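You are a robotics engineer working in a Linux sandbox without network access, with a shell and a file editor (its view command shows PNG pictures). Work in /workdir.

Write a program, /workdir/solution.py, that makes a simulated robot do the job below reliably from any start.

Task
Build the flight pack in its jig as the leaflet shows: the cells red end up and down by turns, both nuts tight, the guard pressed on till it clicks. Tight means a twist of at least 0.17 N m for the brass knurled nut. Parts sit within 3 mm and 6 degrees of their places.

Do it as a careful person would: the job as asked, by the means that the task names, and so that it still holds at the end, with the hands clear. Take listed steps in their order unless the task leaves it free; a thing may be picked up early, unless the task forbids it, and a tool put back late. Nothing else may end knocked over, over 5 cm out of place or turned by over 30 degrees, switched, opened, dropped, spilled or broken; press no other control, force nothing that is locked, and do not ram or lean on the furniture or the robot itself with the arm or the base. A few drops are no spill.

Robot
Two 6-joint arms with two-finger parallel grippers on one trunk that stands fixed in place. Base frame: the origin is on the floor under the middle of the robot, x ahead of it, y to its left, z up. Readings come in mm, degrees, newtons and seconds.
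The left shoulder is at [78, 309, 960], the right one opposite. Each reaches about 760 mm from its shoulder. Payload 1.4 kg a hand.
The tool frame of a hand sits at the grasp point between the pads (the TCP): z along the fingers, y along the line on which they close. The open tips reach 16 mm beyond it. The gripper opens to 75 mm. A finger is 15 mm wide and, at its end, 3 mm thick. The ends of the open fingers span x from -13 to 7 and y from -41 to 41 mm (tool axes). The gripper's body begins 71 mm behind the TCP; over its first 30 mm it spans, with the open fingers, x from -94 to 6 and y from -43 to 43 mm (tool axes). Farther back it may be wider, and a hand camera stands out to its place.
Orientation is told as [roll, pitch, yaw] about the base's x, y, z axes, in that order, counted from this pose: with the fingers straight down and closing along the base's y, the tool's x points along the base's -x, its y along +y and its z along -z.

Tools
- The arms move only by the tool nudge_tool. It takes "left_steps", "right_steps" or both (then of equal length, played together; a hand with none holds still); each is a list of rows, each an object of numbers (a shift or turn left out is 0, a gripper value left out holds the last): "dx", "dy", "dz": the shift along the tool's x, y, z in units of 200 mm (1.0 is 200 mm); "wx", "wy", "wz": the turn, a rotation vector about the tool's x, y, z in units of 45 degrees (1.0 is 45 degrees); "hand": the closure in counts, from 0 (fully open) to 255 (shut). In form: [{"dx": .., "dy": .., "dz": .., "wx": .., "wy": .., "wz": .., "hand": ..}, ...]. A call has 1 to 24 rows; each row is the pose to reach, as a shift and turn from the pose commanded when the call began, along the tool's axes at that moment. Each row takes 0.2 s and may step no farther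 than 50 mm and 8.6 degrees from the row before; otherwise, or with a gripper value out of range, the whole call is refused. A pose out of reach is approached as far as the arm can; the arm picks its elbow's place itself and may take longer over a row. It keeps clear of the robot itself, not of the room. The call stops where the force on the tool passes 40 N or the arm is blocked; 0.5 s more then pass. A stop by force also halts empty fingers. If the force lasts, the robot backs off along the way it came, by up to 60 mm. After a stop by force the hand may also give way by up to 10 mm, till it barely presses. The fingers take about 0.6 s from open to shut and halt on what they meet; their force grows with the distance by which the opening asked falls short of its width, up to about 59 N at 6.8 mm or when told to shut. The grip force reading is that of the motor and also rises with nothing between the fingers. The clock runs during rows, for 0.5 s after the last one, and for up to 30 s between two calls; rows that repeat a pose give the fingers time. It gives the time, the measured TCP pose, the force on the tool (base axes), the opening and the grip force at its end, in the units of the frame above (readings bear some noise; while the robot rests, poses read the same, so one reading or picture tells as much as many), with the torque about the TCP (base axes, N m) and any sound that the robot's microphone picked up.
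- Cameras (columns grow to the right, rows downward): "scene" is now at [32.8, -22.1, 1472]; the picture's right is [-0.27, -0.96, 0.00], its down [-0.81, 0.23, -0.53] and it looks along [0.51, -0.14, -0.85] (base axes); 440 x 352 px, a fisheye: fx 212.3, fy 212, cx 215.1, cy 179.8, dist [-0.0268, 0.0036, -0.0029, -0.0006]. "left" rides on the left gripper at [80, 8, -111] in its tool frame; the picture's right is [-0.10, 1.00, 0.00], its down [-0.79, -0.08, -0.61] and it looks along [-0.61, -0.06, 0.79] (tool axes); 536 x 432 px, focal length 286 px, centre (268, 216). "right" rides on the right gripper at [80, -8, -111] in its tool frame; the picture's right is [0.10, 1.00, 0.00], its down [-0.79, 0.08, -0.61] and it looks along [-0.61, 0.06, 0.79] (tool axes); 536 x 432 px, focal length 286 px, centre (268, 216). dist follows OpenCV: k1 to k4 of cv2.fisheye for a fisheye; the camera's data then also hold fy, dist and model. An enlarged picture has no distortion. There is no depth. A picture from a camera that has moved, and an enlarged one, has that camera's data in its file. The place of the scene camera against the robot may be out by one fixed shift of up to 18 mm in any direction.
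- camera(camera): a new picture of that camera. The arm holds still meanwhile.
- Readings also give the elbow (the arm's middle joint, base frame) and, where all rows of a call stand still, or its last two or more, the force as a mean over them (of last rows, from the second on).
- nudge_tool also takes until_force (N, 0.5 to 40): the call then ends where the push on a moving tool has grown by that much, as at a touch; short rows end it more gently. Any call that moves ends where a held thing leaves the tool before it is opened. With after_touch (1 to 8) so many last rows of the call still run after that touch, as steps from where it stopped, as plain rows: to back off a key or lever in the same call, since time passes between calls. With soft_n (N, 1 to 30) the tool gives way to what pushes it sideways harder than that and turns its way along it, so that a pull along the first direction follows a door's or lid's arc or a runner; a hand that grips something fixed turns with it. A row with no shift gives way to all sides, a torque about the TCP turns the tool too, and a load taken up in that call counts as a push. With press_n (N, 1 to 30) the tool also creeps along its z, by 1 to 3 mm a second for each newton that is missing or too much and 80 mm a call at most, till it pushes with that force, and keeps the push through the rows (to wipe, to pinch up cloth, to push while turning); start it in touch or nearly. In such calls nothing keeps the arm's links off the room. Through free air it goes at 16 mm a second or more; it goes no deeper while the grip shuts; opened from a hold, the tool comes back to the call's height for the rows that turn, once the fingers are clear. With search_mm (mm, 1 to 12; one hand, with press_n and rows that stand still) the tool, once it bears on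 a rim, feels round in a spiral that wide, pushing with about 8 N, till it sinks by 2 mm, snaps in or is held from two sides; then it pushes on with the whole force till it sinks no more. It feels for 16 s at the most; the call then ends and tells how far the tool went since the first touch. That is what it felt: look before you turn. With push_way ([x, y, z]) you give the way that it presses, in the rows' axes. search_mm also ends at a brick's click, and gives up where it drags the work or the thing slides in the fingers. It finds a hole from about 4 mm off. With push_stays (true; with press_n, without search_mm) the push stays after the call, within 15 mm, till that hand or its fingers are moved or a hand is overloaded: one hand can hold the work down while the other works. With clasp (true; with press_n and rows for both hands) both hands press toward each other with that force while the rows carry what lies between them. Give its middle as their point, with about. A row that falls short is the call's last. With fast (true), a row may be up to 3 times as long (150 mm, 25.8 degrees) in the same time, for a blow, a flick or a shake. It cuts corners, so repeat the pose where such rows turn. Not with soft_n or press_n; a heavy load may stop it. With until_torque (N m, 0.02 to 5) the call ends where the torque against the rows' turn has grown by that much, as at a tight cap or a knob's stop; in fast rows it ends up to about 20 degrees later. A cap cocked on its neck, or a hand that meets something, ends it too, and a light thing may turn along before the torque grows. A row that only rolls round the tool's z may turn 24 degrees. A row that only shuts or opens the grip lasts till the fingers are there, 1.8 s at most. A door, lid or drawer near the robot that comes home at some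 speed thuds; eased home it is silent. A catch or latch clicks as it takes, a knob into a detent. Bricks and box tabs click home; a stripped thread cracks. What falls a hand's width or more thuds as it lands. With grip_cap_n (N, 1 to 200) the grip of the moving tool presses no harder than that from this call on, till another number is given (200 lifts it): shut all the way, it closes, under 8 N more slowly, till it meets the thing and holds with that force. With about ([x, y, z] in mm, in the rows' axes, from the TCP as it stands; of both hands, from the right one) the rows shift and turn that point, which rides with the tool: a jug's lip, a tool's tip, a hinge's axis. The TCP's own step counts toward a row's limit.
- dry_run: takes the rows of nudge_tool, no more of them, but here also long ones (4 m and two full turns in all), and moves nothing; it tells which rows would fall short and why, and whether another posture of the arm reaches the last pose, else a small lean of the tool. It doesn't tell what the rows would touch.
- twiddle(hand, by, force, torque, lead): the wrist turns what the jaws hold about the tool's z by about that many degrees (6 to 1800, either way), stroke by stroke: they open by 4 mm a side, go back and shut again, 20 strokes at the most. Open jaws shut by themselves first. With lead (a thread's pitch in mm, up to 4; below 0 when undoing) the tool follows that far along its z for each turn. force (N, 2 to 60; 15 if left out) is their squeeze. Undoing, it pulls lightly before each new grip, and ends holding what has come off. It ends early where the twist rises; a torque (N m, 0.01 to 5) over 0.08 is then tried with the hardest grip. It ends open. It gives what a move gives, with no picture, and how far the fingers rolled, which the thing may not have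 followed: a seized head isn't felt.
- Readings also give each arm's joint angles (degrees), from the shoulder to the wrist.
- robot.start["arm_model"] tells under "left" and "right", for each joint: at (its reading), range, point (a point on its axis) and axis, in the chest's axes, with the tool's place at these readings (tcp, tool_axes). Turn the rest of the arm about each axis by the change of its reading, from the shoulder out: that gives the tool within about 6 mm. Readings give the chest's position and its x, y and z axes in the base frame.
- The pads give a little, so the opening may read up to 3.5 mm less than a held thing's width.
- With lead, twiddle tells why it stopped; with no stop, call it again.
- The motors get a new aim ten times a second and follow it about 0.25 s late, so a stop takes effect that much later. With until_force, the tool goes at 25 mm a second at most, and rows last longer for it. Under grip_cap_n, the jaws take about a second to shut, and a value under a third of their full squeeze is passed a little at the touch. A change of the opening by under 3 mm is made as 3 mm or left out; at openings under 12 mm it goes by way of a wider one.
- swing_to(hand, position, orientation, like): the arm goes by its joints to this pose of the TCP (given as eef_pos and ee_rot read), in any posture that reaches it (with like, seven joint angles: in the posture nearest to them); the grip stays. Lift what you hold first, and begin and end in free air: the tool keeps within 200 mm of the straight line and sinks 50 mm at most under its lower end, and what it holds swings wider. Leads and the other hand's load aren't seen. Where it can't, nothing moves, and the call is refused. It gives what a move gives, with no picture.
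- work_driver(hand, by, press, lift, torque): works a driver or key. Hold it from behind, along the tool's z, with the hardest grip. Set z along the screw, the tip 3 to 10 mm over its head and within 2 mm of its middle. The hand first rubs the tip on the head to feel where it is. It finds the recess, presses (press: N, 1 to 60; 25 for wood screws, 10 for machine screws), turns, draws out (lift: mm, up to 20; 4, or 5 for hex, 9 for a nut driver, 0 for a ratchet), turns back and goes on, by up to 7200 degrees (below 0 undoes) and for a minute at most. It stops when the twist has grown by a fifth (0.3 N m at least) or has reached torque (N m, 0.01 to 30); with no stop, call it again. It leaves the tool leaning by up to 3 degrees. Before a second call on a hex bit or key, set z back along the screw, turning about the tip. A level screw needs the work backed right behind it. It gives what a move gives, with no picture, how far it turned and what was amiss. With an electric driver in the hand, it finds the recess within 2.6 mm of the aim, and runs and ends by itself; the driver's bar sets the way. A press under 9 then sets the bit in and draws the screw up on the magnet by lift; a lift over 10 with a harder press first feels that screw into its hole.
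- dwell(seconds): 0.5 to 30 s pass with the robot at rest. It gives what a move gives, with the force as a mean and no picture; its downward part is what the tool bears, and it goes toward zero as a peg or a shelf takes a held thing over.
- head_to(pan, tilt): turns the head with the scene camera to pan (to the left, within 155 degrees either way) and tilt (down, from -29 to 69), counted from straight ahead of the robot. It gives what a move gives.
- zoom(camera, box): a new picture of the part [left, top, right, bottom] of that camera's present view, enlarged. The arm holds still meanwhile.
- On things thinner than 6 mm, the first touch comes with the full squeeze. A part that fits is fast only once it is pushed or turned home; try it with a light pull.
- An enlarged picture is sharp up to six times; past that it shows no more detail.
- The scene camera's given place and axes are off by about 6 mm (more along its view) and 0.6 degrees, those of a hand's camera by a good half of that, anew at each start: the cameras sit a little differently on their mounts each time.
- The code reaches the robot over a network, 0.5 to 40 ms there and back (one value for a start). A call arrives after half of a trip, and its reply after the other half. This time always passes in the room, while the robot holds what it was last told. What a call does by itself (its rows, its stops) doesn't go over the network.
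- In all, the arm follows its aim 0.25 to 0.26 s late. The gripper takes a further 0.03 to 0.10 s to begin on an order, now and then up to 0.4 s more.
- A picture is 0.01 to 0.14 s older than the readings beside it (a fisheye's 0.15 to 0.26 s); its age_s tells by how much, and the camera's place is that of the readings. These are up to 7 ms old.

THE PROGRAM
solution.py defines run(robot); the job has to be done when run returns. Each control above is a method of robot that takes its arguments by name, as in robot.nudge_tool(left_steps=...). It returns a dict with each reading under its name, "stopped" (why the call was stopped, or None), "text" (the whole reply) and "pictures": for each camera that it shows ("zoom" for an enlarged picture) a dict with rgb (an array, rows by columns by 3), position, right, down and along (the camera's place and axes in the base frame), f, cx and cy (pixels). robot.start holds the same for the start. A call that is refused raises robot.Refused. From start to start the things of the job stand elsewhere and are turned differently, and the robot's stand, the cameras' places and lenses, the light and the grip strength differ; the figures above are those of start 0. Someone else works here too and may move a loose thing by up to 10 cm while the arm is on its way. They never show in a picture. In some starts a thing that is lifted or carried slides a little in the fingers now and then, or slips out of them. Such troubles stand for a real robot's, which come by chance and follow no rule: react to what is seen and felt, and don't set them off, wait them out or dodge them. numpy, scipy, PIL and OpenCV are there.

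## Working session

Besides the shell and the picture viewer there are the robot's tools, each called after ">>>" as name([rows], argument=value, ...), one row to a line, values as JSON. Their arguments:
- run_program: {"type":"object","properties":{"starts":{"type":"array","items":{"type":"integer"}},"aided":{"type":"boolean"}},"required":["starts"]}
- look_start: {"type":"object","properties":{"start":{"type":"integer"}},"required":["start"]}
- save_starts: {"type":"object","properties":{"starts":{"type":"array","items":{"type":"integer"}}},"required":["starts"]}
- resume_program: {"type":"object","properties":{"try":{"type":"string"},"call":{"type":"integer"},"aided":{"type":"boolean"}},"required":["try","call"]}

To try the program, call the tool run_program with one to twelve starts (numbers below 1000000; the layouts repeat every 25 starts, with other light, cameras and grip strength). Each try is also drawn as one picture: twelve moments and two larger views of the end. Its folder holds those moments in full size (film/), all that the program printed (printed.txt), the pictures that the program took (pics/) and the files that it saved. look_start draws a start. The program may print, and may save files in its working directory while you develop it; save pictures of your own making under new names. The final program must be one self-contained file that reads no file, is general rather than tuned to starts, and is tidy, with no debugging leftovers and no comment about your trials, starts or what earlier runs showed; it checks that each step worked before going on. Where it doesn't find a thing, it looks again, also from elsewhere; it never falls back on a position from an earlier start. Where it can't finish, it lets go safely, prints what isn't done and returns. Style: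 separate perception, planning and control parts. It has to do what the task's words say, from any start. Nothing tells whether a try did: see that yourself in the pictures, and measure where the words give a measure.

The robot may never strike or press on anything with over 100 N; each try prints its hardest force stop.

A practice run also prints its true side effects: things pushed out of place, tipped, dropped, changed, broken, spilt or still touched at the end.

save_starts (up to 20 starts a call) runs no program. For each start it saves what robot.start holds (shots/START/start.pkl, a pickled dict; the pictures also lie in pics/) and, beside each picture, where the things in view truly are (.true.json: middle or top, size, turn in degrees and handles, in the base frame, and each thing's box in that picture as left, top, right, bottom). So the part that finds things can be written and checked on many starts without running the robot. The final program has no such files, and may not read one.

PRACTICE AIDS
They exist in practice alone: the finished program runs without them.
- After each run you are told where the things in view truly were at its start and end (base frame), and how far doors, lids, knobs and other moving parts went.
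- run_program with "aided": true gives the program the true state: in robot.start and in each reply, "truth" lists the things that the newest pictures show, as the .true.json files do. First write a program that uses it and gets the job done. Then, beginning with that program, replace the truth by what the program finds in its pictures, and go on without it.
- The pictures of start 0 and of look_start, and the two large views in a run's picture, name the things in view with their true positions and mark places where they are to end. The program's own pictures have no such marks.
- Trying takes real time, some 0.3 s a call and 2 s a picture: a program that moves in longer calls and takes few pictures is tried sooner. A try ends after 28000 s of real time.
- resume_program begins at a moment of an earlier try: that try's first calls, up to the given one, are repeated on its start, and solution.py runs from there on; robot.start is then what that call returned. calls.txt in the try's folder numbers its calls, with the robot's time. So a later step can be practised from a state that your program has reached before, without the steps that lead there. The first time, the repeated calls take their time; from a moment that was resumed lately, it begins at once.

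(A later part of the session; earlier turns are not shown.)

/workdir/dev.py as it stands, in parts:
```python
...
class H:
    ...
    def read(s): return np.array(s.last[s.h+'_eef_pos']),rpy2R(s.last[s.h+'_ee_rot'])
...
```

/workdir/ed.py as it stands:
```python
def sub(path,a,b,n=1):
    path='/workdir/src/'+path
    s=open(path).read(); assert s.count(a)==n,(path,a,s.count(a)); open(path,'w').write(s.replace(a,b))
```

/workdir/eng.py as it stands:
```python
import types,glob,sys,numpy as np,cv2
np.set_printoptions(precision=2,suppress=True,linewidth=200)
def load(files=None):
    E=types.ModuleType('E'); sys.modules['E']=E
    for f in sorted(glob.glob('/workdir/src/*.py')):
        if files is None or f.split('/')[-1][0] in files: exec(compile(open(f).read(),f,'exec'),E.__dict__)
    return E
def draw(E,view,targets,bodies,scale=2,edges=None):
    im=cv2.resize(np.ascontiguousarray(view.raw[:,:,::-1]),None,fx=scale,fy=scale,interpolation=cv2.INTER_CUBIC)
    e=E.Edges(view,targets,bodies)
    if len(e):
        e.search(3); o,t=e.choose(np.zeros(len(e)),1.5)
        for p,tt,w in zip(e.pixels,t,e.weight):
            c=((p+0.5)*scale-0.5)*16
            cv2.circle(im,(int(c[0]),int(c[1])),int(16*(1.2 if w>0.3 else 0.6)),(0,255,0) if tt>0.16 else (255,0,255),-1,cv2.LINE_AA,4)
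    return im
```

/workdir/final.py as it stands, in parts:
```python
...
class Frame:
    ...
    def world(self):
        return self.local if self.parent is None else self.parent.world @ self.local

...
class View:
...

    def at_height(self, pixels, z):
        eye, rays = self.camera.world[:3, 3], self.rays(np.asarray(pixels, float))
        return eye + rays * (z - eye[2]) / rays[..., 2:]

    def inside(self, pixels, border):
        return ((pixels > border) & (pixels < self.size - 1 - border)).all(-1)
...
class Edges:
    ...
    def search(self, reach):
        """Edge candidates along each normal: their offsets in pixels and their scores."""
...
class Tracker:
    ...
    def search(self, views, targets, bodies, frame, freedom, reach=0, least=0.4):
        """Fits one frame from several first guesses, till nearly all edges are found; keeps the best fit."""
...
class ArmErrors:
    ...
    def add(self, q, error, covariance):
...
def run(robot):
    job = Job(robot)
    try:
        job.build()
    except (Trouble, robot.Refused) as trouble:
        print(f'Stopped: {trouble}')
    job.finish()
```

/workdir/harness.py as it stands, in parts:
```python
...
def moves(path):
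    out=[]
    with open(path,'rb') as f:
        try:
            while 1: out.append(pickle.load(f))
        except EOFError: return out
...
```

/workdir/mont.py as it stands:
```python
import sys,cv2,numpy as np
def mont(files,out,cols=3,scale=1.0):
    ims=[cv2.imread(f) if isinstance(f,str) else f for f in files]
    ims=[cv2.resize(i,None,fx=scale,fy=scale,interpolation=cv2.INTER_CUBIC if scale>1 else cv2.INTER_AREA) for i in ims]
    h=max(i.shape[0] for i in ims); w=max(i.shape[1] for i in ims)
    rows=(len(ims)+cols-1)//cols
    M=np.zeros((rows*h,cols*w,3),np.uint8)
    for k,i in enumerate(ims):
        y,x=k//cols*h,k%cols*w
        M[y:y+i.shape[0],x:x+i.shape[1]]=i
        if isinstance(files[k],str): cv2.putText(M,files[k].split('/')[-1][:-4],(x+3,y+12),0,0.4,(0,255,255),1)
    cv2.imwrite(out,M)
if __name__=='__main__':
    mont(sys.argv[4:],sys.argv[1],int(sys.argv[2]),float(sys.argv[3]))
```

>>> run_program(starts=[68,39,27,29,31,35,44,26], aided=true)

```text
start 68: the program ran to its end; ended at 1934 s after 1404 calls; force stops 0; side effects: none; picture: runs/045_start68/film.png
truly, at the start (base frame, mm): cell shell middle [424.0, -251.0, 786.0], turned -96.0 degrees; lithium cell middle [513.0, 200.0, 776.0], turned -90.0 degrees; lithium cell middle [569.0, 148.0, 776.0], turned -90.0 degrees; lithium cell middle [513.0, 148.0, 776.0], turned -90.0 degrees; orange spacer frame middle [490.0, -279.0, 745.0], turned -94.0 degrees; green contact board middle [650.0, -291.0, 760.0], turned -98.0 degrees; blue pack cover middle [623.0, -257.0, 745.0], turned -68.0 degrees; brass knurled nut middle [406.0, 74.0, 746.0], turned -126.0 degrees; brass knurled nut middle [451.0, 190.0, 746.0], turned -106.0 degrees; red connector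 guard middle [452.0, 295.0, 747.0], turned -116.0 degrees
truly, at the end (base frame, mm): cell shell middle [561.0, -35.0, 792.0], turned -90.0 degrees; lithium cell middle [562.0, -24.0, 782.0], turned 170.0 degrees; lithium cell middle [561.0, -2.0, 782.0], turned 120.0 degrees; lithium cell middle [561.0, -67.0, 782.0], turned -101.0 degrees; lithium cell middle [561.0, -45.0, 782.0], turned -168.0 degrees; lithium cell middle [561.0, 19.0, 782.0], turned -79.0 degrees; lithium cell middle [561.0, -88.0, 782.0], turned 0.0 degrees; orange spacer frame middle [561.0, -34.0, 806.0], turned -90.0 degrees; green contact board middle [561.0, -34.0, 825.0], turned -90.0 degrees; blue pack cover middle [561.0, -34.0, 822.0], turned -90.0 degrees; brass knurled nut middle [561.0, -110.0, 833.0], turned -47.0 degrees; brass knurled nut middle [561.0, 40.0, 833.0], turned 102.0 degrees; red connector guard middle [561.0, -60.0, 835.0], turned -91.0 degrees
The flight pack is built.
calls 1404 t 1933.9 real 3787

start 39: the program ran to its end; ended at 1968 s after 1419 calls; force stops 0; side effects: none; picture: runs/045_start39/film.png
truly, at the start (base frame, mm): cell shell middle [444.0, -326.0, 786.0], turned -66.0 degrees; lithium cell middle [513.0, 200.0, 776.0], turned -90.0 degrees; lithium cell middle [513.0, 252.0, 776.0], turned -90.0 degrees; lithium cell middle [569.0, 148.0, 776.0], turned -90.0 degrees; lithium cell middle [569.0, 252.0, 776.0], turned -90.0 degrees; lithium cell middle [513.0, 148.0, 776.0], turned -90.0 degrees; lithium cell middle [569.0, 200.0, 776.0], turned -90.0 degrees; orange spacer frame middle [468.0, -143.0, 745.0], turned -65.0 degrees; green contact board middle [624.0, -347.0, 759.0], turned -27.0 degrees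; blue pack cover middle [607.0, -277.0, 745.0], turned -100.0 degrees; brass knurled nut middle [483.0, 56.0, 746.0], turned -75.0 degrees; brass knurled nut middle [431.0, 28.0, 746.0], turned -92.0 degrees; red connector guard middle [475.0, 373.0, 747.0], turned -122.0 degrees
truly, at the end (base frame, mm): cell shell middle [561.0, -35.0, 792.0], turned -90.0 degrees; lithium cell middle [562.0, -67.0, 782.0], turned 169.0 degrees; lithium cell middle [561.0, -3.0, 782.0], turned 122.0 degrees; lithium cell middle [562.0, -25.0, 782.0], turned -130.0 degrees; lithium cell middle [561.0, -46.0, 782.0], turned -69.0 degrees; lithium cell middle [561.0, 18.0, 782.0], turned -68.0 degrees; lithium cell middle [562.0, -89.0, 782.0], turned 11.0 degrees; orange spacer frame middle [561.0, -35.0, 806.0], turned 90.0 degrees; green contact board middle [562.0, -35.0, 825.0], turned -90.0 degrees; blue pack cover middle [562.0, -35.0, 822.0], turned -90.0 degrees; brass knurled nut middle [561.0, 40.0, 833.0], turned 149.0 degrees; brass knurled nut middle [561.0, -110.0, 833.0], turned 1.0 degrees; red connector guard middle [562.0, -61.0, 835.0], turned -90.0 degrees
The flight pack is built.
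calls 1419 t 1967.7 real 3797

start 27: the program ran to its end; ended at 1827 s after 1335 calls; force stops 0; side effects: none; picture: runs/045_start27/film.png
truly, at the start (base frame, mm): cell shell middle [438.0, -232.0, 786.0], turned -96.0 degrees; lithium cell middle [513.0, 270.0, 776.0], turned -90.0 degrees; lithium cell middle [513.0, 322.0, 776.0], turned -90.0 degrees; lithium cell middle [569.0, 218.0, 776.0], turned -90.0 degrees; lithium cell middle [569.0, 322.0, 776.0], turned -90.0 degrees; lithium cell middle [513.0, 218.0, 776.0], turned -90.0 degrees; lithium cell middle [569.0, 270.0, 776.0], turned -90.0 degrees; orange spacer frame middle [489.0, -83.0, 745.0], turned -80.0 degrees; green contact board middle [640.0, -257.0, 760.0], turned -86.0 degrees; blue pack cover middle [628.0, -198.0, 745.0], turned -86.0 degrees; brass knurled nut middle [514.0, 117.0, 746.0], turned -71.0 degrees; brass knurled nut middle [449.0, 272.0, 746.0], turned -89.0 degrees; red connector guard middle [408.0, 227.0, 747.0], turned -143.0 degrees
truly, at the end (base frame, mm): cell shell middle [561.0, 36.0, 792.0], turned -90.0 degrees; lithium cell middle [561.0, 4.0, 782.0], turned -140.0 degrees; lithium cell middle [561.0, -18.0, 782.0], turned 19.0 degrees; lithium cell middle [561.0, 90.0, 782.0], turned -32.0 degrees; lithium cell middle [561.0, 25.0, 782.0], turned -161.0 degrees; lithium cell middle [562.0, 46.0, 782.0], turned -123.0 degrees; lithium cell middle [561.0, 68.0, 782.0], turned -169.0 degrees; orange spacer frame middle [561.0, 36.0, 806.0], turned -90.0 degrees; green contact board middle [561.0, 35.0, 825.0], turned -90.0 degrees; blue pack cover middle [561.0, 36.0, 822.0], turned -91.0 degrees; brass knurled nut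 middle [561.0, -39.0, 833.0], turned -45.0 degrees; brass knurled nut middle [562.0, 111.0, 833.0], turned 105.0 degrees; red connector guard middle [561.0, 9.0, 835.0], turned -90.0 degrees
cell: the cell is not where it should be
The flight pack is built.
calls 1335 t 1827.1 real 3536

start 29: the program ran to its end; ended at 1462 s after 1073 calls; force stops 0; side effects: none; picture: runs/045_start29/film.png
truly, at the start (base frame, mm): cell shell middle [407.0, 2.0, 786.0], turned -111.0 degrees; lithium cell middle [478.0, 376.0, 776.0], turned -90.0 degrees; lithium cell middle [478.0, 428.0, 776.0], turned -90.0 degrees; lithium cell middle [534.0, 324.0, 776.0], turned -90.0 degrees; lithium cell middle [534.0, 428.0, 776.0], turned -90.0 degrees; lithium cell middle [478.0, 324.0, 776.0], turned -90.0 degrees; lithium cell middle [534.0, 376.0, 776.0], turned -90.0 degrees; orange spacer frame middle [456.0, -99.0, 745.0], turned -90.0 degrees; green contact board middle [629.0, -110.0, 750.0], turned 97.0 degrees; blue pack cover middle [561.0, -153.0, 745.0], turned -109.0 degrees; red connector guard middle [409.0, 451.0, 747.0], turned -115.0 degrees
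truly, at the end (base frame, mm): cell shell middle [526.0, 141.0, 792.0], turned -90.0 degrees; lithium cell middle [526.0, 108.0, 782.0], turned 140.0 degrees; lithium cell middle [525.0, 173.0, 782.0], turned -160.0 degrees; lithium cell middle [526.0, 151.0, 782.0], turned 100.0 degrees; lithium cell middle [525.0, 87.0, 782.0], turned 100.0 degrees; lithium cell middle [526.0, 195.0, 782.0], turned 179.0 degrees; lithium cell middle [526.0, 130.0, 782.0], turned -110.0 degrees; orange spacer frame middle [526.0, 141.0, 806.0], turned -90.0 degrees; green contact board middle [526.0, 141.0, 825.0], turned -90.0 degrees; blue pack cover middle [526.0, 141.0, 822.0], turned -90.0 degrees; brass knurled nut middle [525.0, 66.0, 833.0], turned -159.0 degrees; brass knurled nut middle [526.0, 216.0, 833.0], turned -85.0 degrees; red connector guard middle [526.0, 115.0, 835.0], turned -92.0 degrees
The flight pack is built.
calls 1073 t 1461.9 real 2677

start 31: the program ran to its end; ended at 1643 s after 1197 calls; force stops 0; side effects: none; picture: runs/045_start31/film.png
truly, at the start (base frame, mm): cell shell middle [394.0, -183.0, 786.0], turned -94.0 degrees; lithium cell middle [478.0, 235.0, 776.0], turned -90.0 degrees; lithium cell middle [478.0, 287.0, 776.0], turned -90.0 degrees; lithium cell middle [534.0, 183.0, 776.0], turned -90.0 degrees; lithium cell middle [534.0, 287.0, 776.0], turned -90.0 degrees; lithium cell middle [478.0, 183.0, 776.0], turned -90.0 degrees; lithium cell middle [534.0, 235.0, 776.0], turned -90.0 degrees; orange spacer frame middle [456.0, -240.0, 745.0], turned -90.0 degrees; green contact board middle [592.0, -270.0, 760.0], turned -67.0 degrees; blue pack cover middle [579.0, -227.0, 745.0], turned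 -77.0 degrees; brass knurled nut middle [445.0, 75.0, 746.0], turned 9.0 degrees; brass knurled nut middle [404.0, 177.0, 746.0], turned -72.0 degrees; red connector guard middle [407.0, 302.0, 747.0], turned 74.0 degrees
truly, at the end (base frame, mm): cell shell middle [526.0, -1.0, 792.0], turned -90.0 degrees; lithium cell middle [525.0, -33.0, 782.0], turned 169.0 degrees; lithium cell middle [525.0, -55.0, 782.0], turned 33.0 degrees; lithium cell middle [526.0, 10.0, 782.0], turned -171.0 degrees; lithium cell middle [525.0, 31.0, 782.0], turned -116.0 degrees; lithium cell middle [526.0, 53.0, 782.0], turned -80.0 degrees; lithium cell middle [526.0, -12.0, 782.0], turned -150.0 degrees; orange spacer frame middle [525.0, -1.0, 806.0], turned -90.0 degrees; green contact board middle [526.0, -1.0, 825.0], turned -90.0 degrees; blue pack cover middle [526.0, -1.0, 822.0], turned -90.0 degrees; brass knurled nut middle [526.0, 74.0, 833.0], turned 35.0 degrees; brass knurled nut middle [525.0, -76.0, 833.0], turned -15.0 degrees; red connector guard middle [526.0, -27.0, 835.0], turned 89.0 degrees
spacer: stopped in row 6 (right hand): the held thing left the tool; the commanded pose is now the measured one
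The flight pack is built.
calls 1197 t 1643.1 real 3134

start 35: the program ran to its end; ended at 1684 s after 1204 calls; force stops 0; side effects: none; picture: runs/045_start35/film.png
truly, at the start (base frame, mm): cell shell middle [444.0, -188.0, 786.0], turned -96.0 degrees; lithium cell middle [513.0, 271.0, 776.0], turned -90.0 degrees; lithium cell middle [513.0, 323.0, 776.0], turned -90.0 degrees; lithium cell middle [513.0, 219.0, 776.0], turned -90.0 degrees; orange spacer frame middle [491.0, -204.0, 745.0], turned -90.0 degrees; green contact board middle [641.0, -286.0, 760.0], turned -105.0 degrees; blue pack cover middle [629.0, -312.0, 745.0], turned -105.0 degrees; brass knurled nut middle [435.0, 239.0, 746.0], turned -76.0 degrees; red connector guard middle [406.0, 386.0, 747.0], turned 64.0 degrees
truly, at the end (base frame, mm): cell shell middle [561.0, 35.0, 792.0], turned -90.0 degrees; lithium cell middle [561.0, 46.0, 782.0], turned -109.0 degrees; lithium cell middle [560.0, 24.0, 782.0], turned -180.0 degrees; lithium cell middle [561.0, 3.0, 782.0], turned -62.0 degrees; lithium cell middle [561.0, -19.0, 782.0], turned -130.0 degrees; lithium cell middle [561.0, 88.0, 782.0], turned 124.0 degrees; lithium cell middle [561.0, 67.0, 782.0], turned -159.0 degrees; orange spacer frame middle [561.0, 35.0, 806.0], turned -90.0 degrees; green contact board middle [561.0, 35.0, 825.0], turned -90.0 degrees; blue pack cover middle [561.0, 35.0, 822.0], turned -90.0 degrees; brass knurled nut middle [561.0, -40.0, 833.0], turned -124.0 degrees; brass knurled nut middle [561.0, 110.0, 833.0], turned -129.0 degrees; red connector guard middle [561.0, 9.0, 835.0], turned 90.0 degrees
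The flight pack is built.
calls 1204 t 1683.3 real 3174

start 44: the program ran to its end; ended at 1919 s after 1363 calls; force stops 0; side effects: none; picture: runs/045_start44/film.png
truly, at the start (base frame, mm): cell shell middle [403.0, 4.0, 786.0], turned -122.0 degrees; lithium cell middle [478.0, 235.0, 776.0], turned -90.0 degrees; lithium cell middle [478.0, 287.0, 776.0], turned -90.0 degrees; lithium cell middle [534.0, 183.0, 776.0], turned -90.0 degrees; lithium cell middle [534.0, 287.0, 776.0], turned -90.0 degrees; lithium cell middle [448.0, 168.0, 772.0], turned -20.0 degrees; lithium cell middle [534.0, 235.0, 776.0], turned -90.0 degrees; orange spacer frame middle [439.0, -184.0, 745.0], turned -117.0 degrees; green contact board middle [477.0, -119.0, 762.0], turned 18.0 degrees; blue pack cover middle [606.0, -281.0, 745.0], turned 71.0 degrees; brass knurled nut middle [405.0, 146.0, 746.0], turned -162.0 degrees; brass knurled nut middle [410.0, 294.0, 746.0], turned -71.0 degrees; red connector guard middle [467.0, 378.0, 747.0], turned 76.0 degrees
truly, at the end (base frame, mm): cell shell middle [525.0, 0.0, 792.0], turned -90.0 degrees; lithium cell middle [525.0, -31.0, 782.0], turned 150.0 degrees; lithium cell middle [526.0, -53.0, 782.0], turned -170.0 degrees; lithium cell middle [525.0, 11.0, 782.0], turned -180.0 degrees; lithium cell middle [526.0, -10.0, 782.0], turned -100.0 degrees; lithium cell middle [525.0, 54.0, 782.0], turned -30.0 degrees; lithium cell middle [525.0, 33.0, 782.0], turned -141.0 degrees; orange spacer frame middle [525.0, 0.0, 806.0], turned -90.0 degrees; green contact board middle [526.0, 0.0, 825.0], turned -90.0 degrees; blue pack cover middle [526.0, 0.0, 822.0], turned -90.0 degrees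; brass knurled nut middle [525.0, 75.0, 833.0], turned 119.0 degrees; brass knurled nut middle [526.0, -75.0, 833.0], turned -141.0 degrees; red connector guard middle [526.0, -26.0, 835.0], turned 91.0 degrees
nut: stopped in row 1 (left hand): the held thing left the tool; the commanded pose is now the measured one
nut: stopped in row 5 (left hand): the held thing left the tool; the commanded pose is now the measured one
The flight pack is built.
calls 1363 t 1919.2 real 3652

start 26: the program ran to its end; ended at 1550 s after 1101 calls; force stops 0; side effects: none; picture: runs/045_start26/film.png
truly, at the start (base frame, mm): cell shell middle [387.0, -329.0, 786.0], turned -90.0 degrees; lithium cell middle [478.0, 164.0, 776.0], turned -90.0 degrees; lithium cell middle [478.0, 216.0, 776.0], turned -90.0 degrees; lithium cell middle [534.0, 112.0, 776.0], turned -90.0 degrees; lithium cell middle [534.0, 216.0, 776.0], turned -90.0 degrees; lithium cell middle [478.0, 112.0, 776.0], turned -90.0 degrees; lithium cell middle [534.0, 164.0, 776.0], turned -90.0 degrees; orange spacer frame middle [456.0, -311.0, 745.0], turned -90.0 degrees; green contact board middle [623.0, -288.0, 750.0], turned -31.0 degrees; blue pack cover middle [398.0, -81.0, 745.0], turned -68.0 degrees; brass knurled nut middle [428.0, 72.0, 746.0], turned 86.0 degrees; brass knurled nut middle [413.0, 193.0, 746.0], turned -107.0 degrees; red connector guard middle [446.0, 288.0, 747.0], turned -82.0 degrees; flight pack leaflet middle [730.0, -52.0, 885.0], turned -88.0 degrees
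truly, at the end (base frame, mm): cell shell middle [526.0, -71.0, 792.0], turned -90.0 degrees; lithium cell middle [526.0, -60.0, 782.0], turned -180.0 degrees; lithium cell middle [526.0, -82.0, 782.0], turned -52.0 degrees; lithium cell middle [526.0, -102.0, 782.0], turned -160.0 degrees; lithium cell middle [526.0, -124.0, 782.0], turned -149.0 degrees; lithium cell middle [526.0, -17.0, 782.0], turned -70.0 degrees; lithium cell middle [526.0, -38.0, 782.0], turned -160.0 degrees; orange spacer frame middle [526.0, -70.0, 806.0], turned 90.0 degrees; green contact board middle [526.0, -71.0, 825.0], turned -90.0 degrees; blue pack cover middle [526.0, -71.0, 822.0], turned -90.0 degrees; brass knurled nut middle [526.0, 4.0, 833.0], turned -42.0 degrees; brass knurled nut middle [526.0, -146.0, 833.0], turned -40.0 degrees; red connector guard middle [526.0, -97.0, 835.0], turned -90.0 degrees
The flight pack is built.
calls 1101 t 1549.5 real 2820
```

```bash
cd /workdir; for s in 68 39 27 29 31 35 44 26; do echo "== $s"; grep '^!!\|^screw\|RAISED' runs/045_start$s/trace.txt | cut -c1-150 | sed 's/; the commanded pose.*//' | tail -22; done
```

```text
== 68
screw [925-1015 t1254] 1617 h 1.03
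!! 1182 nudge_tool stopped in row 10 (right hand): the torque grew by the amount asked
!! 1188 nudge_tool stopped in row 6 (right hand): the torque grew by the amount asked
screw [1077-1198 t1607] 2262 h -0.35
!! 1235 nudge_tool stopped in row 19 (left hand): the torque grew by the amount asked
!! 1244 nudge_tool stopped in row 8 (left hand): the torque grew by the amount asked
!! 1249 nudge_tool stopped in row 9 (left hand): the torque grew by the amount asked
!! 1256 nudge_tool stopped in row 3 (left hand): the torque grew by the amount asked
screw [1198-1266 t1746] 701 h -0.14
!! 1285 nudge_tool stopped in row 7 (right hand): the torque grew by the amount asked
!! 1290 nudge_tool stopped in row 8 (right hand): the torque grew by the amount asked
!! 1299 nudge_tool stopped in row 7 (right hand): the torque grew by the amount asked
screw [1266-1306 t1811] 104 h -0.24
!! 1320 nudge_tool stopped in row 3 (left hand): the torque grew by the amount asked
!! 1325 nudge_tool stopped in row 3 (left hand): the torque grew by the amount asked
screw [1306-1335 t1853] 6 h -0.20
!! 1390 nudge_tool stopped in row 7 (left hand): the arm was blocked
== 39
screw [959-1056 t1316] 1599 h 1.00
!! 1238 nudge_tool stopped in row 11 (right hand): the torque grew by the amount asked
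!! 1245 nudge_tool stopped in row 5 (right hand): the torque grew by the amount asked
screw [1113-1255 t1692] 2102 h -0.42
!! 1300 nudge_tool stopped in row 17 (left hand): the torque grew by the amount asked
!! 1306 nudge_tool stopped in row 7 (left hand): the torque grew by the amount asked
!! 1311 nudge_tool stopped in row 9 (left hand): the held thing left the tool
!! 1319 nudge_tool stopped in row 4 (left hand): the torque grew by the amount asked
screw [1255-1326 t1838] 782 h -0.41
!! 1343 nudge_tool stopped in row 6 (right hand): the torque grew by the amount asked
!! 1350 nudge_tool stopped in row 5 (right hand): the torque grew by the amount asked
screw [1326-1360 t1891] 50 h -0.38
!! 1405 nudge_tool stopped in row 7 (left hand): the arm was blocked
== 27
observe [109-112] RAISED Trouble('the cell is not where it should be')
locate [109-112] RAISED Trouble('the cell is not where it should be')
grasp [105-112] RAISED Trouble('the cell is not where it should be')
screw [898-984 t1197] 1551 h 1.01
!! 1157 nudge_tool stopped in row 4 (right hand): the torque grew by the amount asked
!! 1165 nudge_tool stopped in row 7 (right hand): the torque grew by the amount asked
screw [1032-1172 t1563] 2033 h -0.31
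!! 1216 nudge_tool stopped in row 15 (left hand): the held thing left the tool
!! 1222 nudge_tool stopped in row 8 (left hand): the torque grew by the amount asked
!! 1228 nudge_tool stopped in row 3 (left hand): the torque grew by the amount asked
screw [1172-1238 t1699] 803 h -0.52
!! 1251 nudge_tool stopped in row 5 (right hand): the torque grew by the amount asked
!! 1258 nudge_tool stopped in row 5 (right hand): the torque grew by the amount asked
screw [1238-1268 t1745] 52 h -0.34
!! 1324 nudge_tool None ['heard: snap'] 20.1 44.7
== 29
screw [699-765 t951] 1522 h 1.12
!! 926 nudge_tool stopped in row 7 (left hand): the torque grew by the amount asked
!! 931 nudge_tool stopped in row 3 (left hand): the torque grew by the amount asked
screw [821-938 t1266] 2140 h -1.11
!! 976 nudge_tool stopped in row 8 (left hand): the torque grew by the amount asked
!! 984 nudge_tool stopped in row 7 (left hand): the torque grew by the amount asked
screw [938-991 t1368] 742 h -0.46
!! 1002 nudge_tool stopped in row 3 (left hand): the torque grew by the amount asked
!! 1007 nudge_tool stopped in row 3 (left hand): the torque grew by the amount asked
screw [991-1017 t1398] 10 h -0.33
!! 1062 nudge_tool None ['heard: snap'] 12.8 44.8
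== 31
!! 530 nudge_tool stopped in row 6 (right hand): the held thing left the tool
bring [529-530] RAISED Slip('stopped in row 6 (right hand): the held thing left the tool
screw [787-873 t1058] 1531 h 1.05
!! 1025 nudge_tool stopped in row 12 (right hand): the torque grew by the amount asked
!! 1030 nudge_tool stopped in row 8 (right hand): the torque grew by the amount asked
!! 1039 nudge_tool stopped in row 4 (right hand): the torque grew by the amount asked
screw [922-1046 t1392] 2220 h -0.31
!! 1093 nudge_tool stopped in row 18 (left hand): the torque grew by the amount asked
!! 1101 nudge_tool stopped in row 7 (left hand): the torque grew by the amount asked
screw [1046-1108 t1526] 839 h -1.16
!! 1125 nudge_tool stopped in row 3 (right hand): the torque grew by the amount asked
!! 1130 nudge_tool stopped in row 3 (right hand): the torque grew by the amount asked
screw [1108-1140 t1572] 8 h 0.06
!! 1186 nudge_tool None ['heard: snap'] 20.2 43.7
== 35
screw [790-877 t1078] 1551 h 0.97
!! 1045 nudge_tool stopped in row 16 (right hand): the torque grew by the amount asked
!! 1054 nudge_tool stopped in row 5 (right hand): the torque grew by the amount asked
screw [927-1061 t1438] 2103 h -0.33
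!! 1106 nudge_tool stopped in row 18 (left hand): the held thing left the tool
!! 1113 nudge_tool stopped in row 4 (left hand): the torque grew by the amount asked
screw [1061-1120 t1566] 785 h -0.75
!! 1133 nudge_tool stopped in row 5 (right hand): the torque grew by the amount asked
!! 1138 nudge_tool stopped in row 6 (right hand): the torque grew by the amount asked
screw [1120-1148 t1608] 33 h -0.15
!! 1190 nudge_tool stopped in row 7 (left hand): the arm was blocked
== 44
!! 1128 nudge_tool stopped in row 17 (left hand): the torque grew by the amount asked
!! 1137 nudge_tool stopped in row 4 (left hand): the torque grew by the amount asked
screw [1083-1144 t1620] 747 h -0.38
!! 1160 nudge_tool stopped in row 7 (right hand): the torque grew by the amount asked
!! 1165 nudge_tool stopped in row 7 (right hand): the torque grew by the amount asked
!! 1173 nudge_tool stopped in row 8 (right hand): the torque grew by the amount asked
!! 1178 nudge_tool stopped in row 7 (right hand): the torque grew by the amount asked
!! 1183 nudge_tool stopped in row 8 (right hand): the torque grew by the amount asked
!! 1191 nudge_tool stopped in row 8 (right hand): the torque grew by the amount asked
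!! 1196 nudge_tool stopped in row 8 (right hand): the torque grew by the amount asked
!! 1201 nudge_tool stopped in row 8 (right hand): the torque grew by the amount asked
!! 1209 nudge_tool stopped in row 8 (right hand): the torque grew by the amount asked
!! 1214 nudge_tool stopped in row 8 (right hand): the torque grew by the amount asked
!! 1219 nudge_tool stopped in row 8 (right hand): the torque grew by the amount asked
!! 1227 nudge_tool stopped in row 8 (right hand): the torque grew by the amount asked
!! 1232 nudge_tool stopped in row 8 (right hand): the torque grew by the amount asked
!! 1237 nudge_tool stopped in row 3 (right hand): the torque grew by the amount asked
screw [1144-1247 t1787] 528 h -0.14
!! 1260 nudge_tool stopped in row 4 (left hand): the torque grew by the amount asked
!! 1265 nudge_tool stopped in row 4 (left hand): the torque grew by the amount asked
screw [1247-1275 t1827] 13 h -0.56
!! 1352 nudge_tool None ['heard: snap'] 20.0 43.8
== 26
screw [686-782 t1000] 1550 h 1.11
!! 924 nudge_tool stopped in row 14 (right hand): the torque grew by the amount asked
!! 931 nudge_tool stopped in row 4 (right hand): the torque grew by the amount asked
screw [832-941 t1307] 2133 h -0.28
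!! 992 nudge_tool stopped in row 5 (right hand): the torque grew by the amount asked
!! 998 nudge_tool stopped in row 6 (right hand): the torque grew by the amount asked
screw [941-1008 t1434] 767 h -0.42
!! 1018 nudge_tool stopped in row 5 (right hand): the torque grew by the amount asked
!! 1023 nudge_tool stopped in row 5 (right hand): the torque grew by the amount asked
screw [1008-1033 t1462] 21 h -0.29
!! 1087 nudge_tool stopped in row 7 (left hand): the arm was blocked
```

```bash
cd /workdir; grep -n '^wind\|^screw' runs/045_start44/trace.txt | tail -32 | cut -c1-150; python3 - <<'E'
from harness import *
for s in (68,39,27,29,31,35,44,26):
    print('==',s); out=[]
    for n,name,k,r,note in moves(f'runs/045_start{s}/moves.pkl'):
        side='left' if 'left_steps' in k else 'right'
        if 'until_torque' in k and r['stopped']:
            import re
            out.append('%d%s:r%s %.2f'%(n,side[0],re.search(r'row (\d+)',r['stopped']).group(1),r[side+'_ft_torque'][2]))
        if 'heard' in r['text']: out.append('HEARD%d %s'%(n,re.search('heard.*',r['text']).group(0)))
    print(' | '.join(out))
E
```

```text
384:wind [1030-1037 t1398] 139/139 NoneType h 0.43 back [-2.3 -0.8 -2.7] T[526, -75, 834] y-24 t0
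385:wind [1037-1046 t1420] 139/139 NoneType h 0.12 back [-3.4 -0.7 -6.8] T[526, -74, 834] y-160 t0
387:wind [1046-1059 t1444] 139/139 NoneType h -0.22 back [-2.4 -1.0 -4.5] T[526, -74, 834] y65 t0
388:wind [1059-1065 t1461] 139/139 NoneType h -0.53 back [-1.8 -0.2 -1.0] T[526, -74, 833] y-69 t0
390:wind [1065-1070 t1473] 69/139 Stall h -0.69 back [-1.9 1.9 -3.3] T[525, -75, 833] y-132 t0
393:wind [1070-1079 t1486] 33/139 Stall h -0.26 back [-0.7 0.9 -1.4] T[525, -75, 833] y-139 t0
395:screw [936-1083 t1489] 2193 h -0.20
398:wind [1095-1100 t1528] 159/159 NoneType h 0.71 back [-1.4 0.9 -2.7] T[526, 76, 835] y-37 t0
400:wind [1100-1109 t1546] 158/159 NoneType h 0.32 back [-1.0 1.7 -6.1] T[526, 75, 834] y163 t0
401:wind [1109-1115 t1565] 159/159 NoneType h -0.03 back [1.0 -0.1 4.5] T[526, 76, 834] y6 t0
402:wind [1115-1121 t1584] 159/159 NoneType h -0.38 back [1.9 -1.3 5.7] T[526, 75, 834] y-153 t0
405:wind [1121-1135 t1609] 100/159 Stall h -0.50 back [-0.3 -0.0 -1.3] T[526, 75, 833] y118 t0
407:wind [1135-1140 t1617] 10/159 Stall h -0.53 back [-0.2 1.4 -3.6] T[526, 75, 833] y118 t0
409:screw [1083-1144 t1620] 747 h -0.38
413:wind [1158-1163 t1655] 39/139 Stall h -0.13 back [0.5 -0.2 0.4] T[526, -75, 833] y-139 t0
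416:wind [1163-1171 t1666] 38/139 Stall h -0.16 back [0.9 -0.2 1.7] T[526, -75, 833] y-140 t0
418:wind [1171-1176 t1675] 40/139 Stall h -0.25 back [0.0 0.3 -1.8] T[526, -75, 833] y-140 t0
420:wind [1176-1181 t1685] 38/139 Stall h -0.33 back [-0.5 -0.5 -1.3] T[525, -75, 833] y-140 t0
423:wind [1181-1189 t1695] 38/139 Stall h -0.08 back [-0.2 0.1 -1.0] T[525, -75, 833] y-140 t0
425:wind [1189-1194 t1705] 40/139 Stall h -0.18 back [-0.9 -0.0 0.0] T[525, -75, 833] y-140 t0
427:wind [1194-1199 t1715] 40/139 Stall h -0.27 back [-0.5 0.0 -1.2] T[526, -75, 833] y-141 t0
430:wind [1199-1207 t1726] 41/139 Stall h -0.05 back [0.4 0.1 -0.4] T[525, -75, 833] y-141 t0
432:wind [1207-1212 t1735] 39/139 Stall h -0.14 back [0.1 0.2 0.5] T[525, -75, 833] y-141 t0
434:wind [1212-1217 t1745] 40/139 Stall h -0.23 back [-0.6 -0.8 2.5] T[525, -75, 833] y-141 t0
437:wind [1217-1225 t1756] 45/139 Stall h -0.54 back [1.4 -0.3 1.6] T[526, -75, 833] y-141 t0
439:wind [1225-1230 t1766] 41/139 Stall h -0.64 back [0.6 0.0 -2.7] T[525, -75, 833] y-141 t0
441:wind [1230-1235 t1776] 38/139 Stall h -0.72 back [-0.5 -0.3 -0.2] T[525, -75, 833] y-141 t0
444:wind [1235-1243 t1784] 6/139 Stall h -0.23 back [0.4 0.4 -1.0] T[526, -75, 833] y-141 t0
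446:screw [1144-1247 t1787] 528 h -0.14
450:wind [1258-1263 t1816] 6/159 Stall h -0.66 back [-0.4 -0.1 -1.3] T[525, 75, 833] y119 t0
453:wind [1263-1271 t1824] 6/159 Stall h -0.46 back [-0.3 0.7 0.1] T[525, 75, 833] y119 t0
455:screw [1247-1275 t1827] 13 h -0.56
== 68
1182r:r10 0.01 | 1188r:r6 -0.09 | 1235l:r19 -0.06 | 1244l:r8 -0.19 | 1249l:r9 -0.21 | 1256l:r3 0.00 | 1285r:r7 0.01 | 1290r:r8 -0.03 | 1299r:r7 0.00 | 1320l:r3 -0.08 | 1325l:r3 -0.01 | HEARD1390 heard: snap
== 39
1238r:r11 0.04 | 1245r:r5 -0.05 | 1300l:r17 -0.08 | 1306l:r7 -0.13 | 1311l:r9 0.06 | 1319l:r4 -0.10 | 1343r:r6 -0.04 | 1350r:r5 -0.14 | HEARD1405 heard: snap
== 27
1157r:r4 -0.05 | 1165r:r7 -0.13 | 1216l:r15 0.00 | 1222l:r8 -0.17 | 1228l:r3 -0.06 | 1251r:r5 -0.04 | 1258r:r5 -0.01 | HEARD1324 heard: snap
== 29
926l:r7 -0.02 | 931l:r3 -0.13 | 976l:r8 -0.14 | 984l:r7 -0.08 | 1002l:r3 -0.13 | 1007l:r3 -0.09 | HEARD1062 heard: snap
== 31
1025r:r12 -0.07 | 1030r:r8 -0.09 | 1039r:r4 -0.04 | 1093l:r18 -0.21 | 1101l:r7 -0.31 | 1125r:r3 -0.02 | 1130r:r3 0.02 | HEARD1186 heard: snap
== 35
1045r:r16 0.03 | 1054r:r5 -0.12 | 1106l:r18 -0.02 | 1113l:r4 -0.21 | 1133r:r5 -0.08 | 1138r:r6 -0.07 | HEARD1190 heard: snap
== 44
1067r:r11 -0.04 | 1073r:r7 -0.14 | 1128l:r17 -0.02 | 1137l:r4 0.13 | 1160r:r7 -0.02 | 1165r:r7 -0.01 | 1173r:r8 -0.06 | 1178r:r7 -0.01 | 1183r:r8 -0.04 | 1191r:r8 -0.08 | 1196r:r8 -0.05 | 1201r:r8 -0.07 | 1209r:r8 -0.01 | 1214r:r8 -0.02 | 1219r:r8 -0.03 | 1227r:r8 -0.02 | 1232r:r8 -0.13 | 1237r:r3 -0.15 | 1260l:r4 -0.06 | 1265l:r4 -0.12 | HEARD1352 heard: snap
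== 26
924r:r14 0.04 | 931r:r4 -0.03 | 992r:r5 0.06 | 998r:r6 0.03 | 1018r:r5 0.06 | 1023r:r5 -0.04 | HEARD1087 heard: snap
```

```bash
cd /workdir; cat build.py; cat src/a_base.py src/c_colours.py src/h_kin.py; grep -n -i 'start [0-9]\|trial\|debug\|todo\|earlier\|open(\|pickle' final.py
```

```text
import glob
parts=[open(f).read().strip('\n') for f in sorted(glob.glob('/workdir/src/*.py'))]
open('/workdir/final.py','w').write('\n\n\n'.join(parts)+'\n')
"""Builds the flight pack in its jig.

The file has four parts: geometry (poses, shapes of the parts), perception (finding the parts and
fitting their shapes to the pictures), planning (reach, clearance, grasps) and control (the arms
and the assembly steps). Lengths are in mm, angles in radians unless a name says degrees.
"""
import itertools
import re
from contextlib import suppress
from functools import cache, partial

import cv2
import numpy as np
from scipy.linalg import block_diag
from scipy.optimize import linprog
from scipy.spatial import ConvexHull
from scipy.spatial.transform import Rotation

cv2.setNumThreads(1)

# ======================================================================================
# Geometry
# ======================================================================================

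DEG = np.pi / 180
UP = np.array([0.0, 0.0, 1.0])
FINGERS_DOWN = np.diag([-1.0, 1.0, -1.0])


def unit(v):
    v = np.asarray(v, float)
    return v / np.maximum(np.linalg.norm(v, axis=-1, keepdims=True), 1e-12)


def rot(vector):
    return Rotation.from_rotvec(vector).as_matrix()


def rotvec(matrix):
    return Rotation.from_matrix(matrix).as_rotvec()


def pose(position=(0, 0, 0), axes=None):
    out = np.eye(4)
    out[:3, 3] = position
    if axes is not None:
        out[:3, :3] = axes
    return out


def flat_pose(x, y, z, yaw=0.0):
    return pose((x, y, z), rot(UP * yaw))


def inverse(t):
    return pose(-t[:3, :3].T @ t[:3, 3], t[:3, :3].T)


def apply(t, points):
    return np.asarray(points, float) @ t[:3, :3].T + t[:3, 3]


def shifted(t, shift):
    return pose(t[:3, 3] + shift, t[:3, :3])


def nudged(t, twist):
    """The pose after a small shift and turn along its own axes."""
    return t @ pose(twist[:3], rot(twist[3:]))


def twist_between(a, b):
    d = inverse(a) @ b
    return np.r_[d[:3, 3], rotvec(d[:3, :3])]


def displaced(tool, error):
    """A pose shifted, and turned about its own origin, along the base axes."""
    return pose(tool[:3, 3] + error[:3], rot(error[3:]) @ tool[:3, :3])


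def displacement(a, b):
    return np.r_[b[:3, 3] - a[:3, 3], rotvec(b[:3, :3] @ a[:3, :3].T)]


def blend(a, b, share):
    turn = rotvec(a[:3, :3].T @ b[:3, :3])
    return pose(a[:3, 3] + share * (b[:3, 3] - a[:3, 3]), a[:3, :3] @ rot(turn * share))


def yaw_of(t):
    return np.arctan2(t[1, 0], t[0, 0])


def tilt_of(t):
    return np.arccos(np.clip(t[2, 2], -1, 1))


def wrap(angle, period=2 * np.pi):
    return (angle + period / 2) % period - period / 2


def orthonormal(matrix):
    u, _, vt = np.linalg.svd(matrix)
    return u @ vt


def levelled(axes):
    """The axes after the least turn that sets one of them upright."""
    k = np.argmax(np.abs(axes[2]))
    nearest = axes[:, k] * np.sign(axes[2, k])
    return rot(unit(np.cross(nearest, UP)) * np.arccos(min(nearest[2], 1))) @ axes


def spread(shift, turn_deg):
    """Standard deviations of a pose along its own axes."""
    return np.r_[np.broadcast_to(shift, 3), np.broadcast_to(turn_deg, 3) * DEG].astype(float)


def lying_spread(freedom, t):
    """A spread given for an upright body, along the axes of one that may lie on its side."""
    return np.sqrt(freedom.reshape(2, 3) ** 2 @ levelled(t[:3, :3]) ** 2).ravel()


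class Frame:
    """A pose that may ride on another frame; its home is where it is known to belong there."""

    def __init__(self, local, parent=None):
        self.local, self.parent, self.home = local, parent, None

    @property
    def world(self):
        return self.local if self.parent is None else self.parent.world @ self.local

    def chain(self):
        return [self] + (self.parent.chain() if self.parent else [])

    def attach(self, parent):
        world = self.world
        self.parent, self.home = parent, None
        self.local = world if parent is None else inverse(parent.world) @ world


# Colour of each material on a level and on an upright face, in a picture where the table top reads 200.
COLOURS = dict(
    table=((200, 200, 200), (150, 150, 150)), robot=((24, 24, 24), (24, 24, 24)), black=((43, 45, 50), (19, 20, 21)),
    grey=((108, 114, 124), (50, 50, 52)), white=((190, 190, 190), (135, 137, 136)),
    steel=((148, 146, 143), (106, 105, 106)), wood=((184, 168, 132), (102, 89, 63)), red=((166, 34, 29), (104, 21, 18)),
    orange=((206, 98, 34), (105, 44, 13)), green=((32, 99, 42), (18, 55, 24)), yellow=((201, 169, 41), (132, 106, 12)),
    copper=((160, 118, 38), (100, 72, 24)), gold=((95, 72, 26), (70, 52, 20)), blue=((79, 98, 121), (40, 50, 63)),
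    teal=((32, 118, 100), (30, 84, 69)), brass=((146, 104, 31), (122, 92, 34)))
MATERIALS = list(COLOURS)
BRASS_GLARE = (240, 222, 135)

# ======================================================================================
# Planning
# ======================================================================================

MOVING_JOINTS = [0, 1, 3, 4, 5, 6]


def skew(v):
    return np.array([[0, -v[2], v[1]], [v[2], 0, -v[0]], [-v[1], v[0], 0]])


class Kinematics:
    """Forward and inverse kinematics of one arm, in the terms of its readings."""

    def __init__(self, start, side):
        model = start['arm_model'][side]
        chest = pose(start['chest position'], orthonormal(np.array(start['chest axes']).T))
        self.zero = np.array(model['at'])[MOVING_JOINTS] * DEG
        self.limits = np.array(model['range'])[MOVING_JOINTS] * DEG
        self.points = apply(chest, np.array(model['point'])[MOVING_JOINTS])
        self.axes = unit(np.array(model['axis'])[MOVING_JOINTS] @ chest[:3, :3].T)
        self.tool = chest @ pose(model['tcp'], orthonormal(np.array(model['tool_axes']).T))
        tool, points, axes = self.chain(np.array([0, 0, 90, 90, 90, 0]) * DEG)
        self.base = points[0]
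        self.signs = np.sign([axes[0, 2], axes[4, 0], axes[5, 2]])
        wrist = np.r_[points[5, :2], points[4, 2]]
        self.wrist = apply(inverse(tool), wrist)
        self.shoulder = np.array([points[1, 0] - self.base[0], points[1, 2]])
        self.upper = points[2, 2] - points[1, 2]
        fore = points[3] - points[2]
        self.fore, self.fore_angle = np.hypot(fore[0], fore[2]), np.arctan2(fore[0], fore[2])
        self.link, self.motor = points[3, 2] - wrist[2], points[4, 0] - wrist[0]

    def chain(self, q):
        t, points, axes = np.eye(4), [], []
        for point, axis, angle in zip(self.points, self.axes, q - self.zero):
            points.append(apply(t, point))
            axes.append(t[:3, :3] @ axis)
            k = skew(axis)
            turn = np.eye(3) + np.sin(angle) * k + (1 - np.cos(angle)) * k @ k
            t = t @ pose(point - turn @ point, turn)
        return t @ self.tool, np.array(points), np.array(axes)

    def forward(self, q):
        return self.chain(q)[0]

    def jacobian(self, q):
        """Shift and turn of the tool along the base axes for each joint."""
        tool, points, axes = self.chain(q)
        return np.vstack([np.cross(axes, tool[:3, 3] - points).T, axes.T])

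    def solve(self, tools):
        """Joint angles for one or many tool poses, and the angle left to the nearest limit."""
        axes = tools[..., :3, :3]
        wrist = tools[..., :3, 3] + axes @ self.wrist
        dx, dy = wrist[..., 0] - self.base[0], wrist[..., 1] - self.base[1]
        swing = np.arctan2(dy, dx)
        m = axes @ FINGERS_DOWN
        c, s = np.cos(swing)[..., None], np.sin(swing)[..., None]
        row0, row1 = c * m[..., 0, :] + s * m[..., 1, :], c * m[..., 1, :] - s * m[..., 0, :]
        pitch = np.arctan2(row0[..., 2], m[..., 2, 2])
        side = np.arcsin(np.clip(-row1[..., 2], -1, 1))
        roll = np.arctan2(row1[..., 0], row1[..., 1])
        r = np.hypot(dx, dy) + self.link * np.sin(pitch) - self.shoulder[0]
        z = wrist[..., 2] + self.link * np.cos(pitch) - self.shoulder[1]
        cosine = (r * r + z * z - self.upper ** 2 - self.fore ** 2) / (2 * self.upper * self.fore)
        bend = np.arccos(np.clip(cosine, -1, 1))
        q2 = np.arctan2(r, z) - np.arctan2(self.fore * np.sin(bend), self.upper + self.fore * np.cos(bend))
        q3 = bend - self.fore_angle + np.pi / 2
        q = np.stack([self.signs[0] * swing, q2, q3, pitch + np.pi - q2 - q3, np.pi / 2 + self.signs[1] * side,
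                      self.signs[2] * roll], -1)
        room = np.minimum(q - self.limits[:, 0], self.limits[:, 1] - q).min(-1)
        return q, np.minimum(room, np.where(cosine < 1, (bend - 14 * DEG) / 2, 1 - cosine - 7 * DEG))

    def exact(self, tool):
        q = self.solve(tool)[0]
        for _ in range(2):
            at = self.forward(q)
            miss = np.r_[tool[:3, 3] - at[:3, 3], 200 * rotvec(tool[:3, :3] @ at[:3, :3].T)]
            j = self.jacobian(q) * np.repeat([1, 200], 3)[:, None]
            q = q + np.linalg.solve(j.T @ j + 20 * np.eye(6), j.T @ miss)
        return q

    def outermost(self, q):
        """For one or many postures, the spot under whichever of the wrist's two motors lies farther out."""
        swing, pitch = self.signs[0] * q[..., 0], q[..., 1:4].sum(-1) - np.pi
        reach = (self.shoulder[0] + self.upper * np.sin(q[..., 1])
                 - self.fore * np.cos(q[..., 1] + q[..., 2] + self.fore_angle)
                 + np.maximum(0, self.motor * np.cos(pitch) - self.link * np.sin(pitch)))
        return self.base + reach[..., None] * np.stack([np.cos(swing), np.sin(swing), 0 * swing], -1)

    def fused(self, angles, tool):
        """The posture that suits both the rounded joint readings and the rounded pose reading."""
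        scale = 1 / spread(0.1, 0.04)
        j = self.jacobian(angles) * scale[:, None]
        miss = displacement(self.forward(angles), tool) * scale
        return angles + np.linalg.solve(j.T @ j + np.eye(6) / (0.04 * DEG) ** 2, j.T @ miss)
```

```bash
cd /workdir; python3 - <<'E'
from ed import sub
sub('m_job.py','''    except (Trouble, robot.Refused) as trouble:
        print(f'Stopped: {trouble}')
''','''    except Exception as trouble:  # whatever ends the job, the hands must still let go and withdraw
        print(f'Stopped: {trouble}')
''')
E
python3 build.py; cp solution.py stub.py; cp final.py solution.py; cp final.py /tmp/final_v2.py; python3 -c "
import ast,sys
src=open('solution.py').read(); ast.parse(src); import solution; print(solution.run, max(map(len,src.split('\n'))), src.count('\n'))"; python3 - <<'E'
import re,ast
src=open('/workdir/solution.py').read()
t=ast.parse(src)
names=set()
for n in ast.walk(t):
    if isinstance(n,(ast.FunctionDef,ast.ClassDef)): names.add(n.name)
    if isinstance(n,ast.Name) and isinstance(n.ctx,ast.Store) and n.id.isupper(): names.add(n.id)
    if isinstance(n,ast.alias): names.add(n.asname or n.name)
    if isinstance(n,ast.Attribute) and isinstance(n.ctx,ast.Store): names.add(n.attr)
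print([n for n in names if len(re.findall(r'\b'+re.escape(n)+r'\b',src))<2])
E
```

```text
<function run at 0x7f8497d29300> 120 2733
['__len__', 'run', 'at_height']
```

```bash
cd /workdir; python3 - <<'E'
from ed import sub
sub('e_fit.py','''    def at_height(self, pixels, z):
        eye, rays = self.camera.world[:3, 3], self.rays(np.asarray(pixels, float))
        return eye + rays * (z - eye[2]) / rays[..., 2:]

''','')
E
python3 build.py; cp final.py solution.py; cp final.py /tmp/final_v2.py; python3 -c "import solution"; grep -n '#' solution.py | grep -v '# ====' ; rm -rf __pycache__; df -h /workdir | tail -1
```

```text
22:# Geometry
344:# Colour of each material on a level and on an upright face, in a picture where the table top reads 200.
375:# Each shape has its long axis along x, its red end toward -x and its underside at z = 0.
407:# How many times a shape looks the same in a full turn about its z; 0 for a round one.
468:# Perception
1323:# Planning
1547:    GRAZES = [(0, 1.2), (9, 1.0), (14, 4.0)]  # what it costs if the gripping fingers still graze something that high
1964:# Control
2302:    # Free flight
2350:    # Taking and leaving
2426:    # Fitting parts
2514:    # Nuts
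2727:    except Exception as trouble:  # whatever ends the job, the hands must still let go and withdraw
/dev/vda        252G   12G   70G  15% /
```

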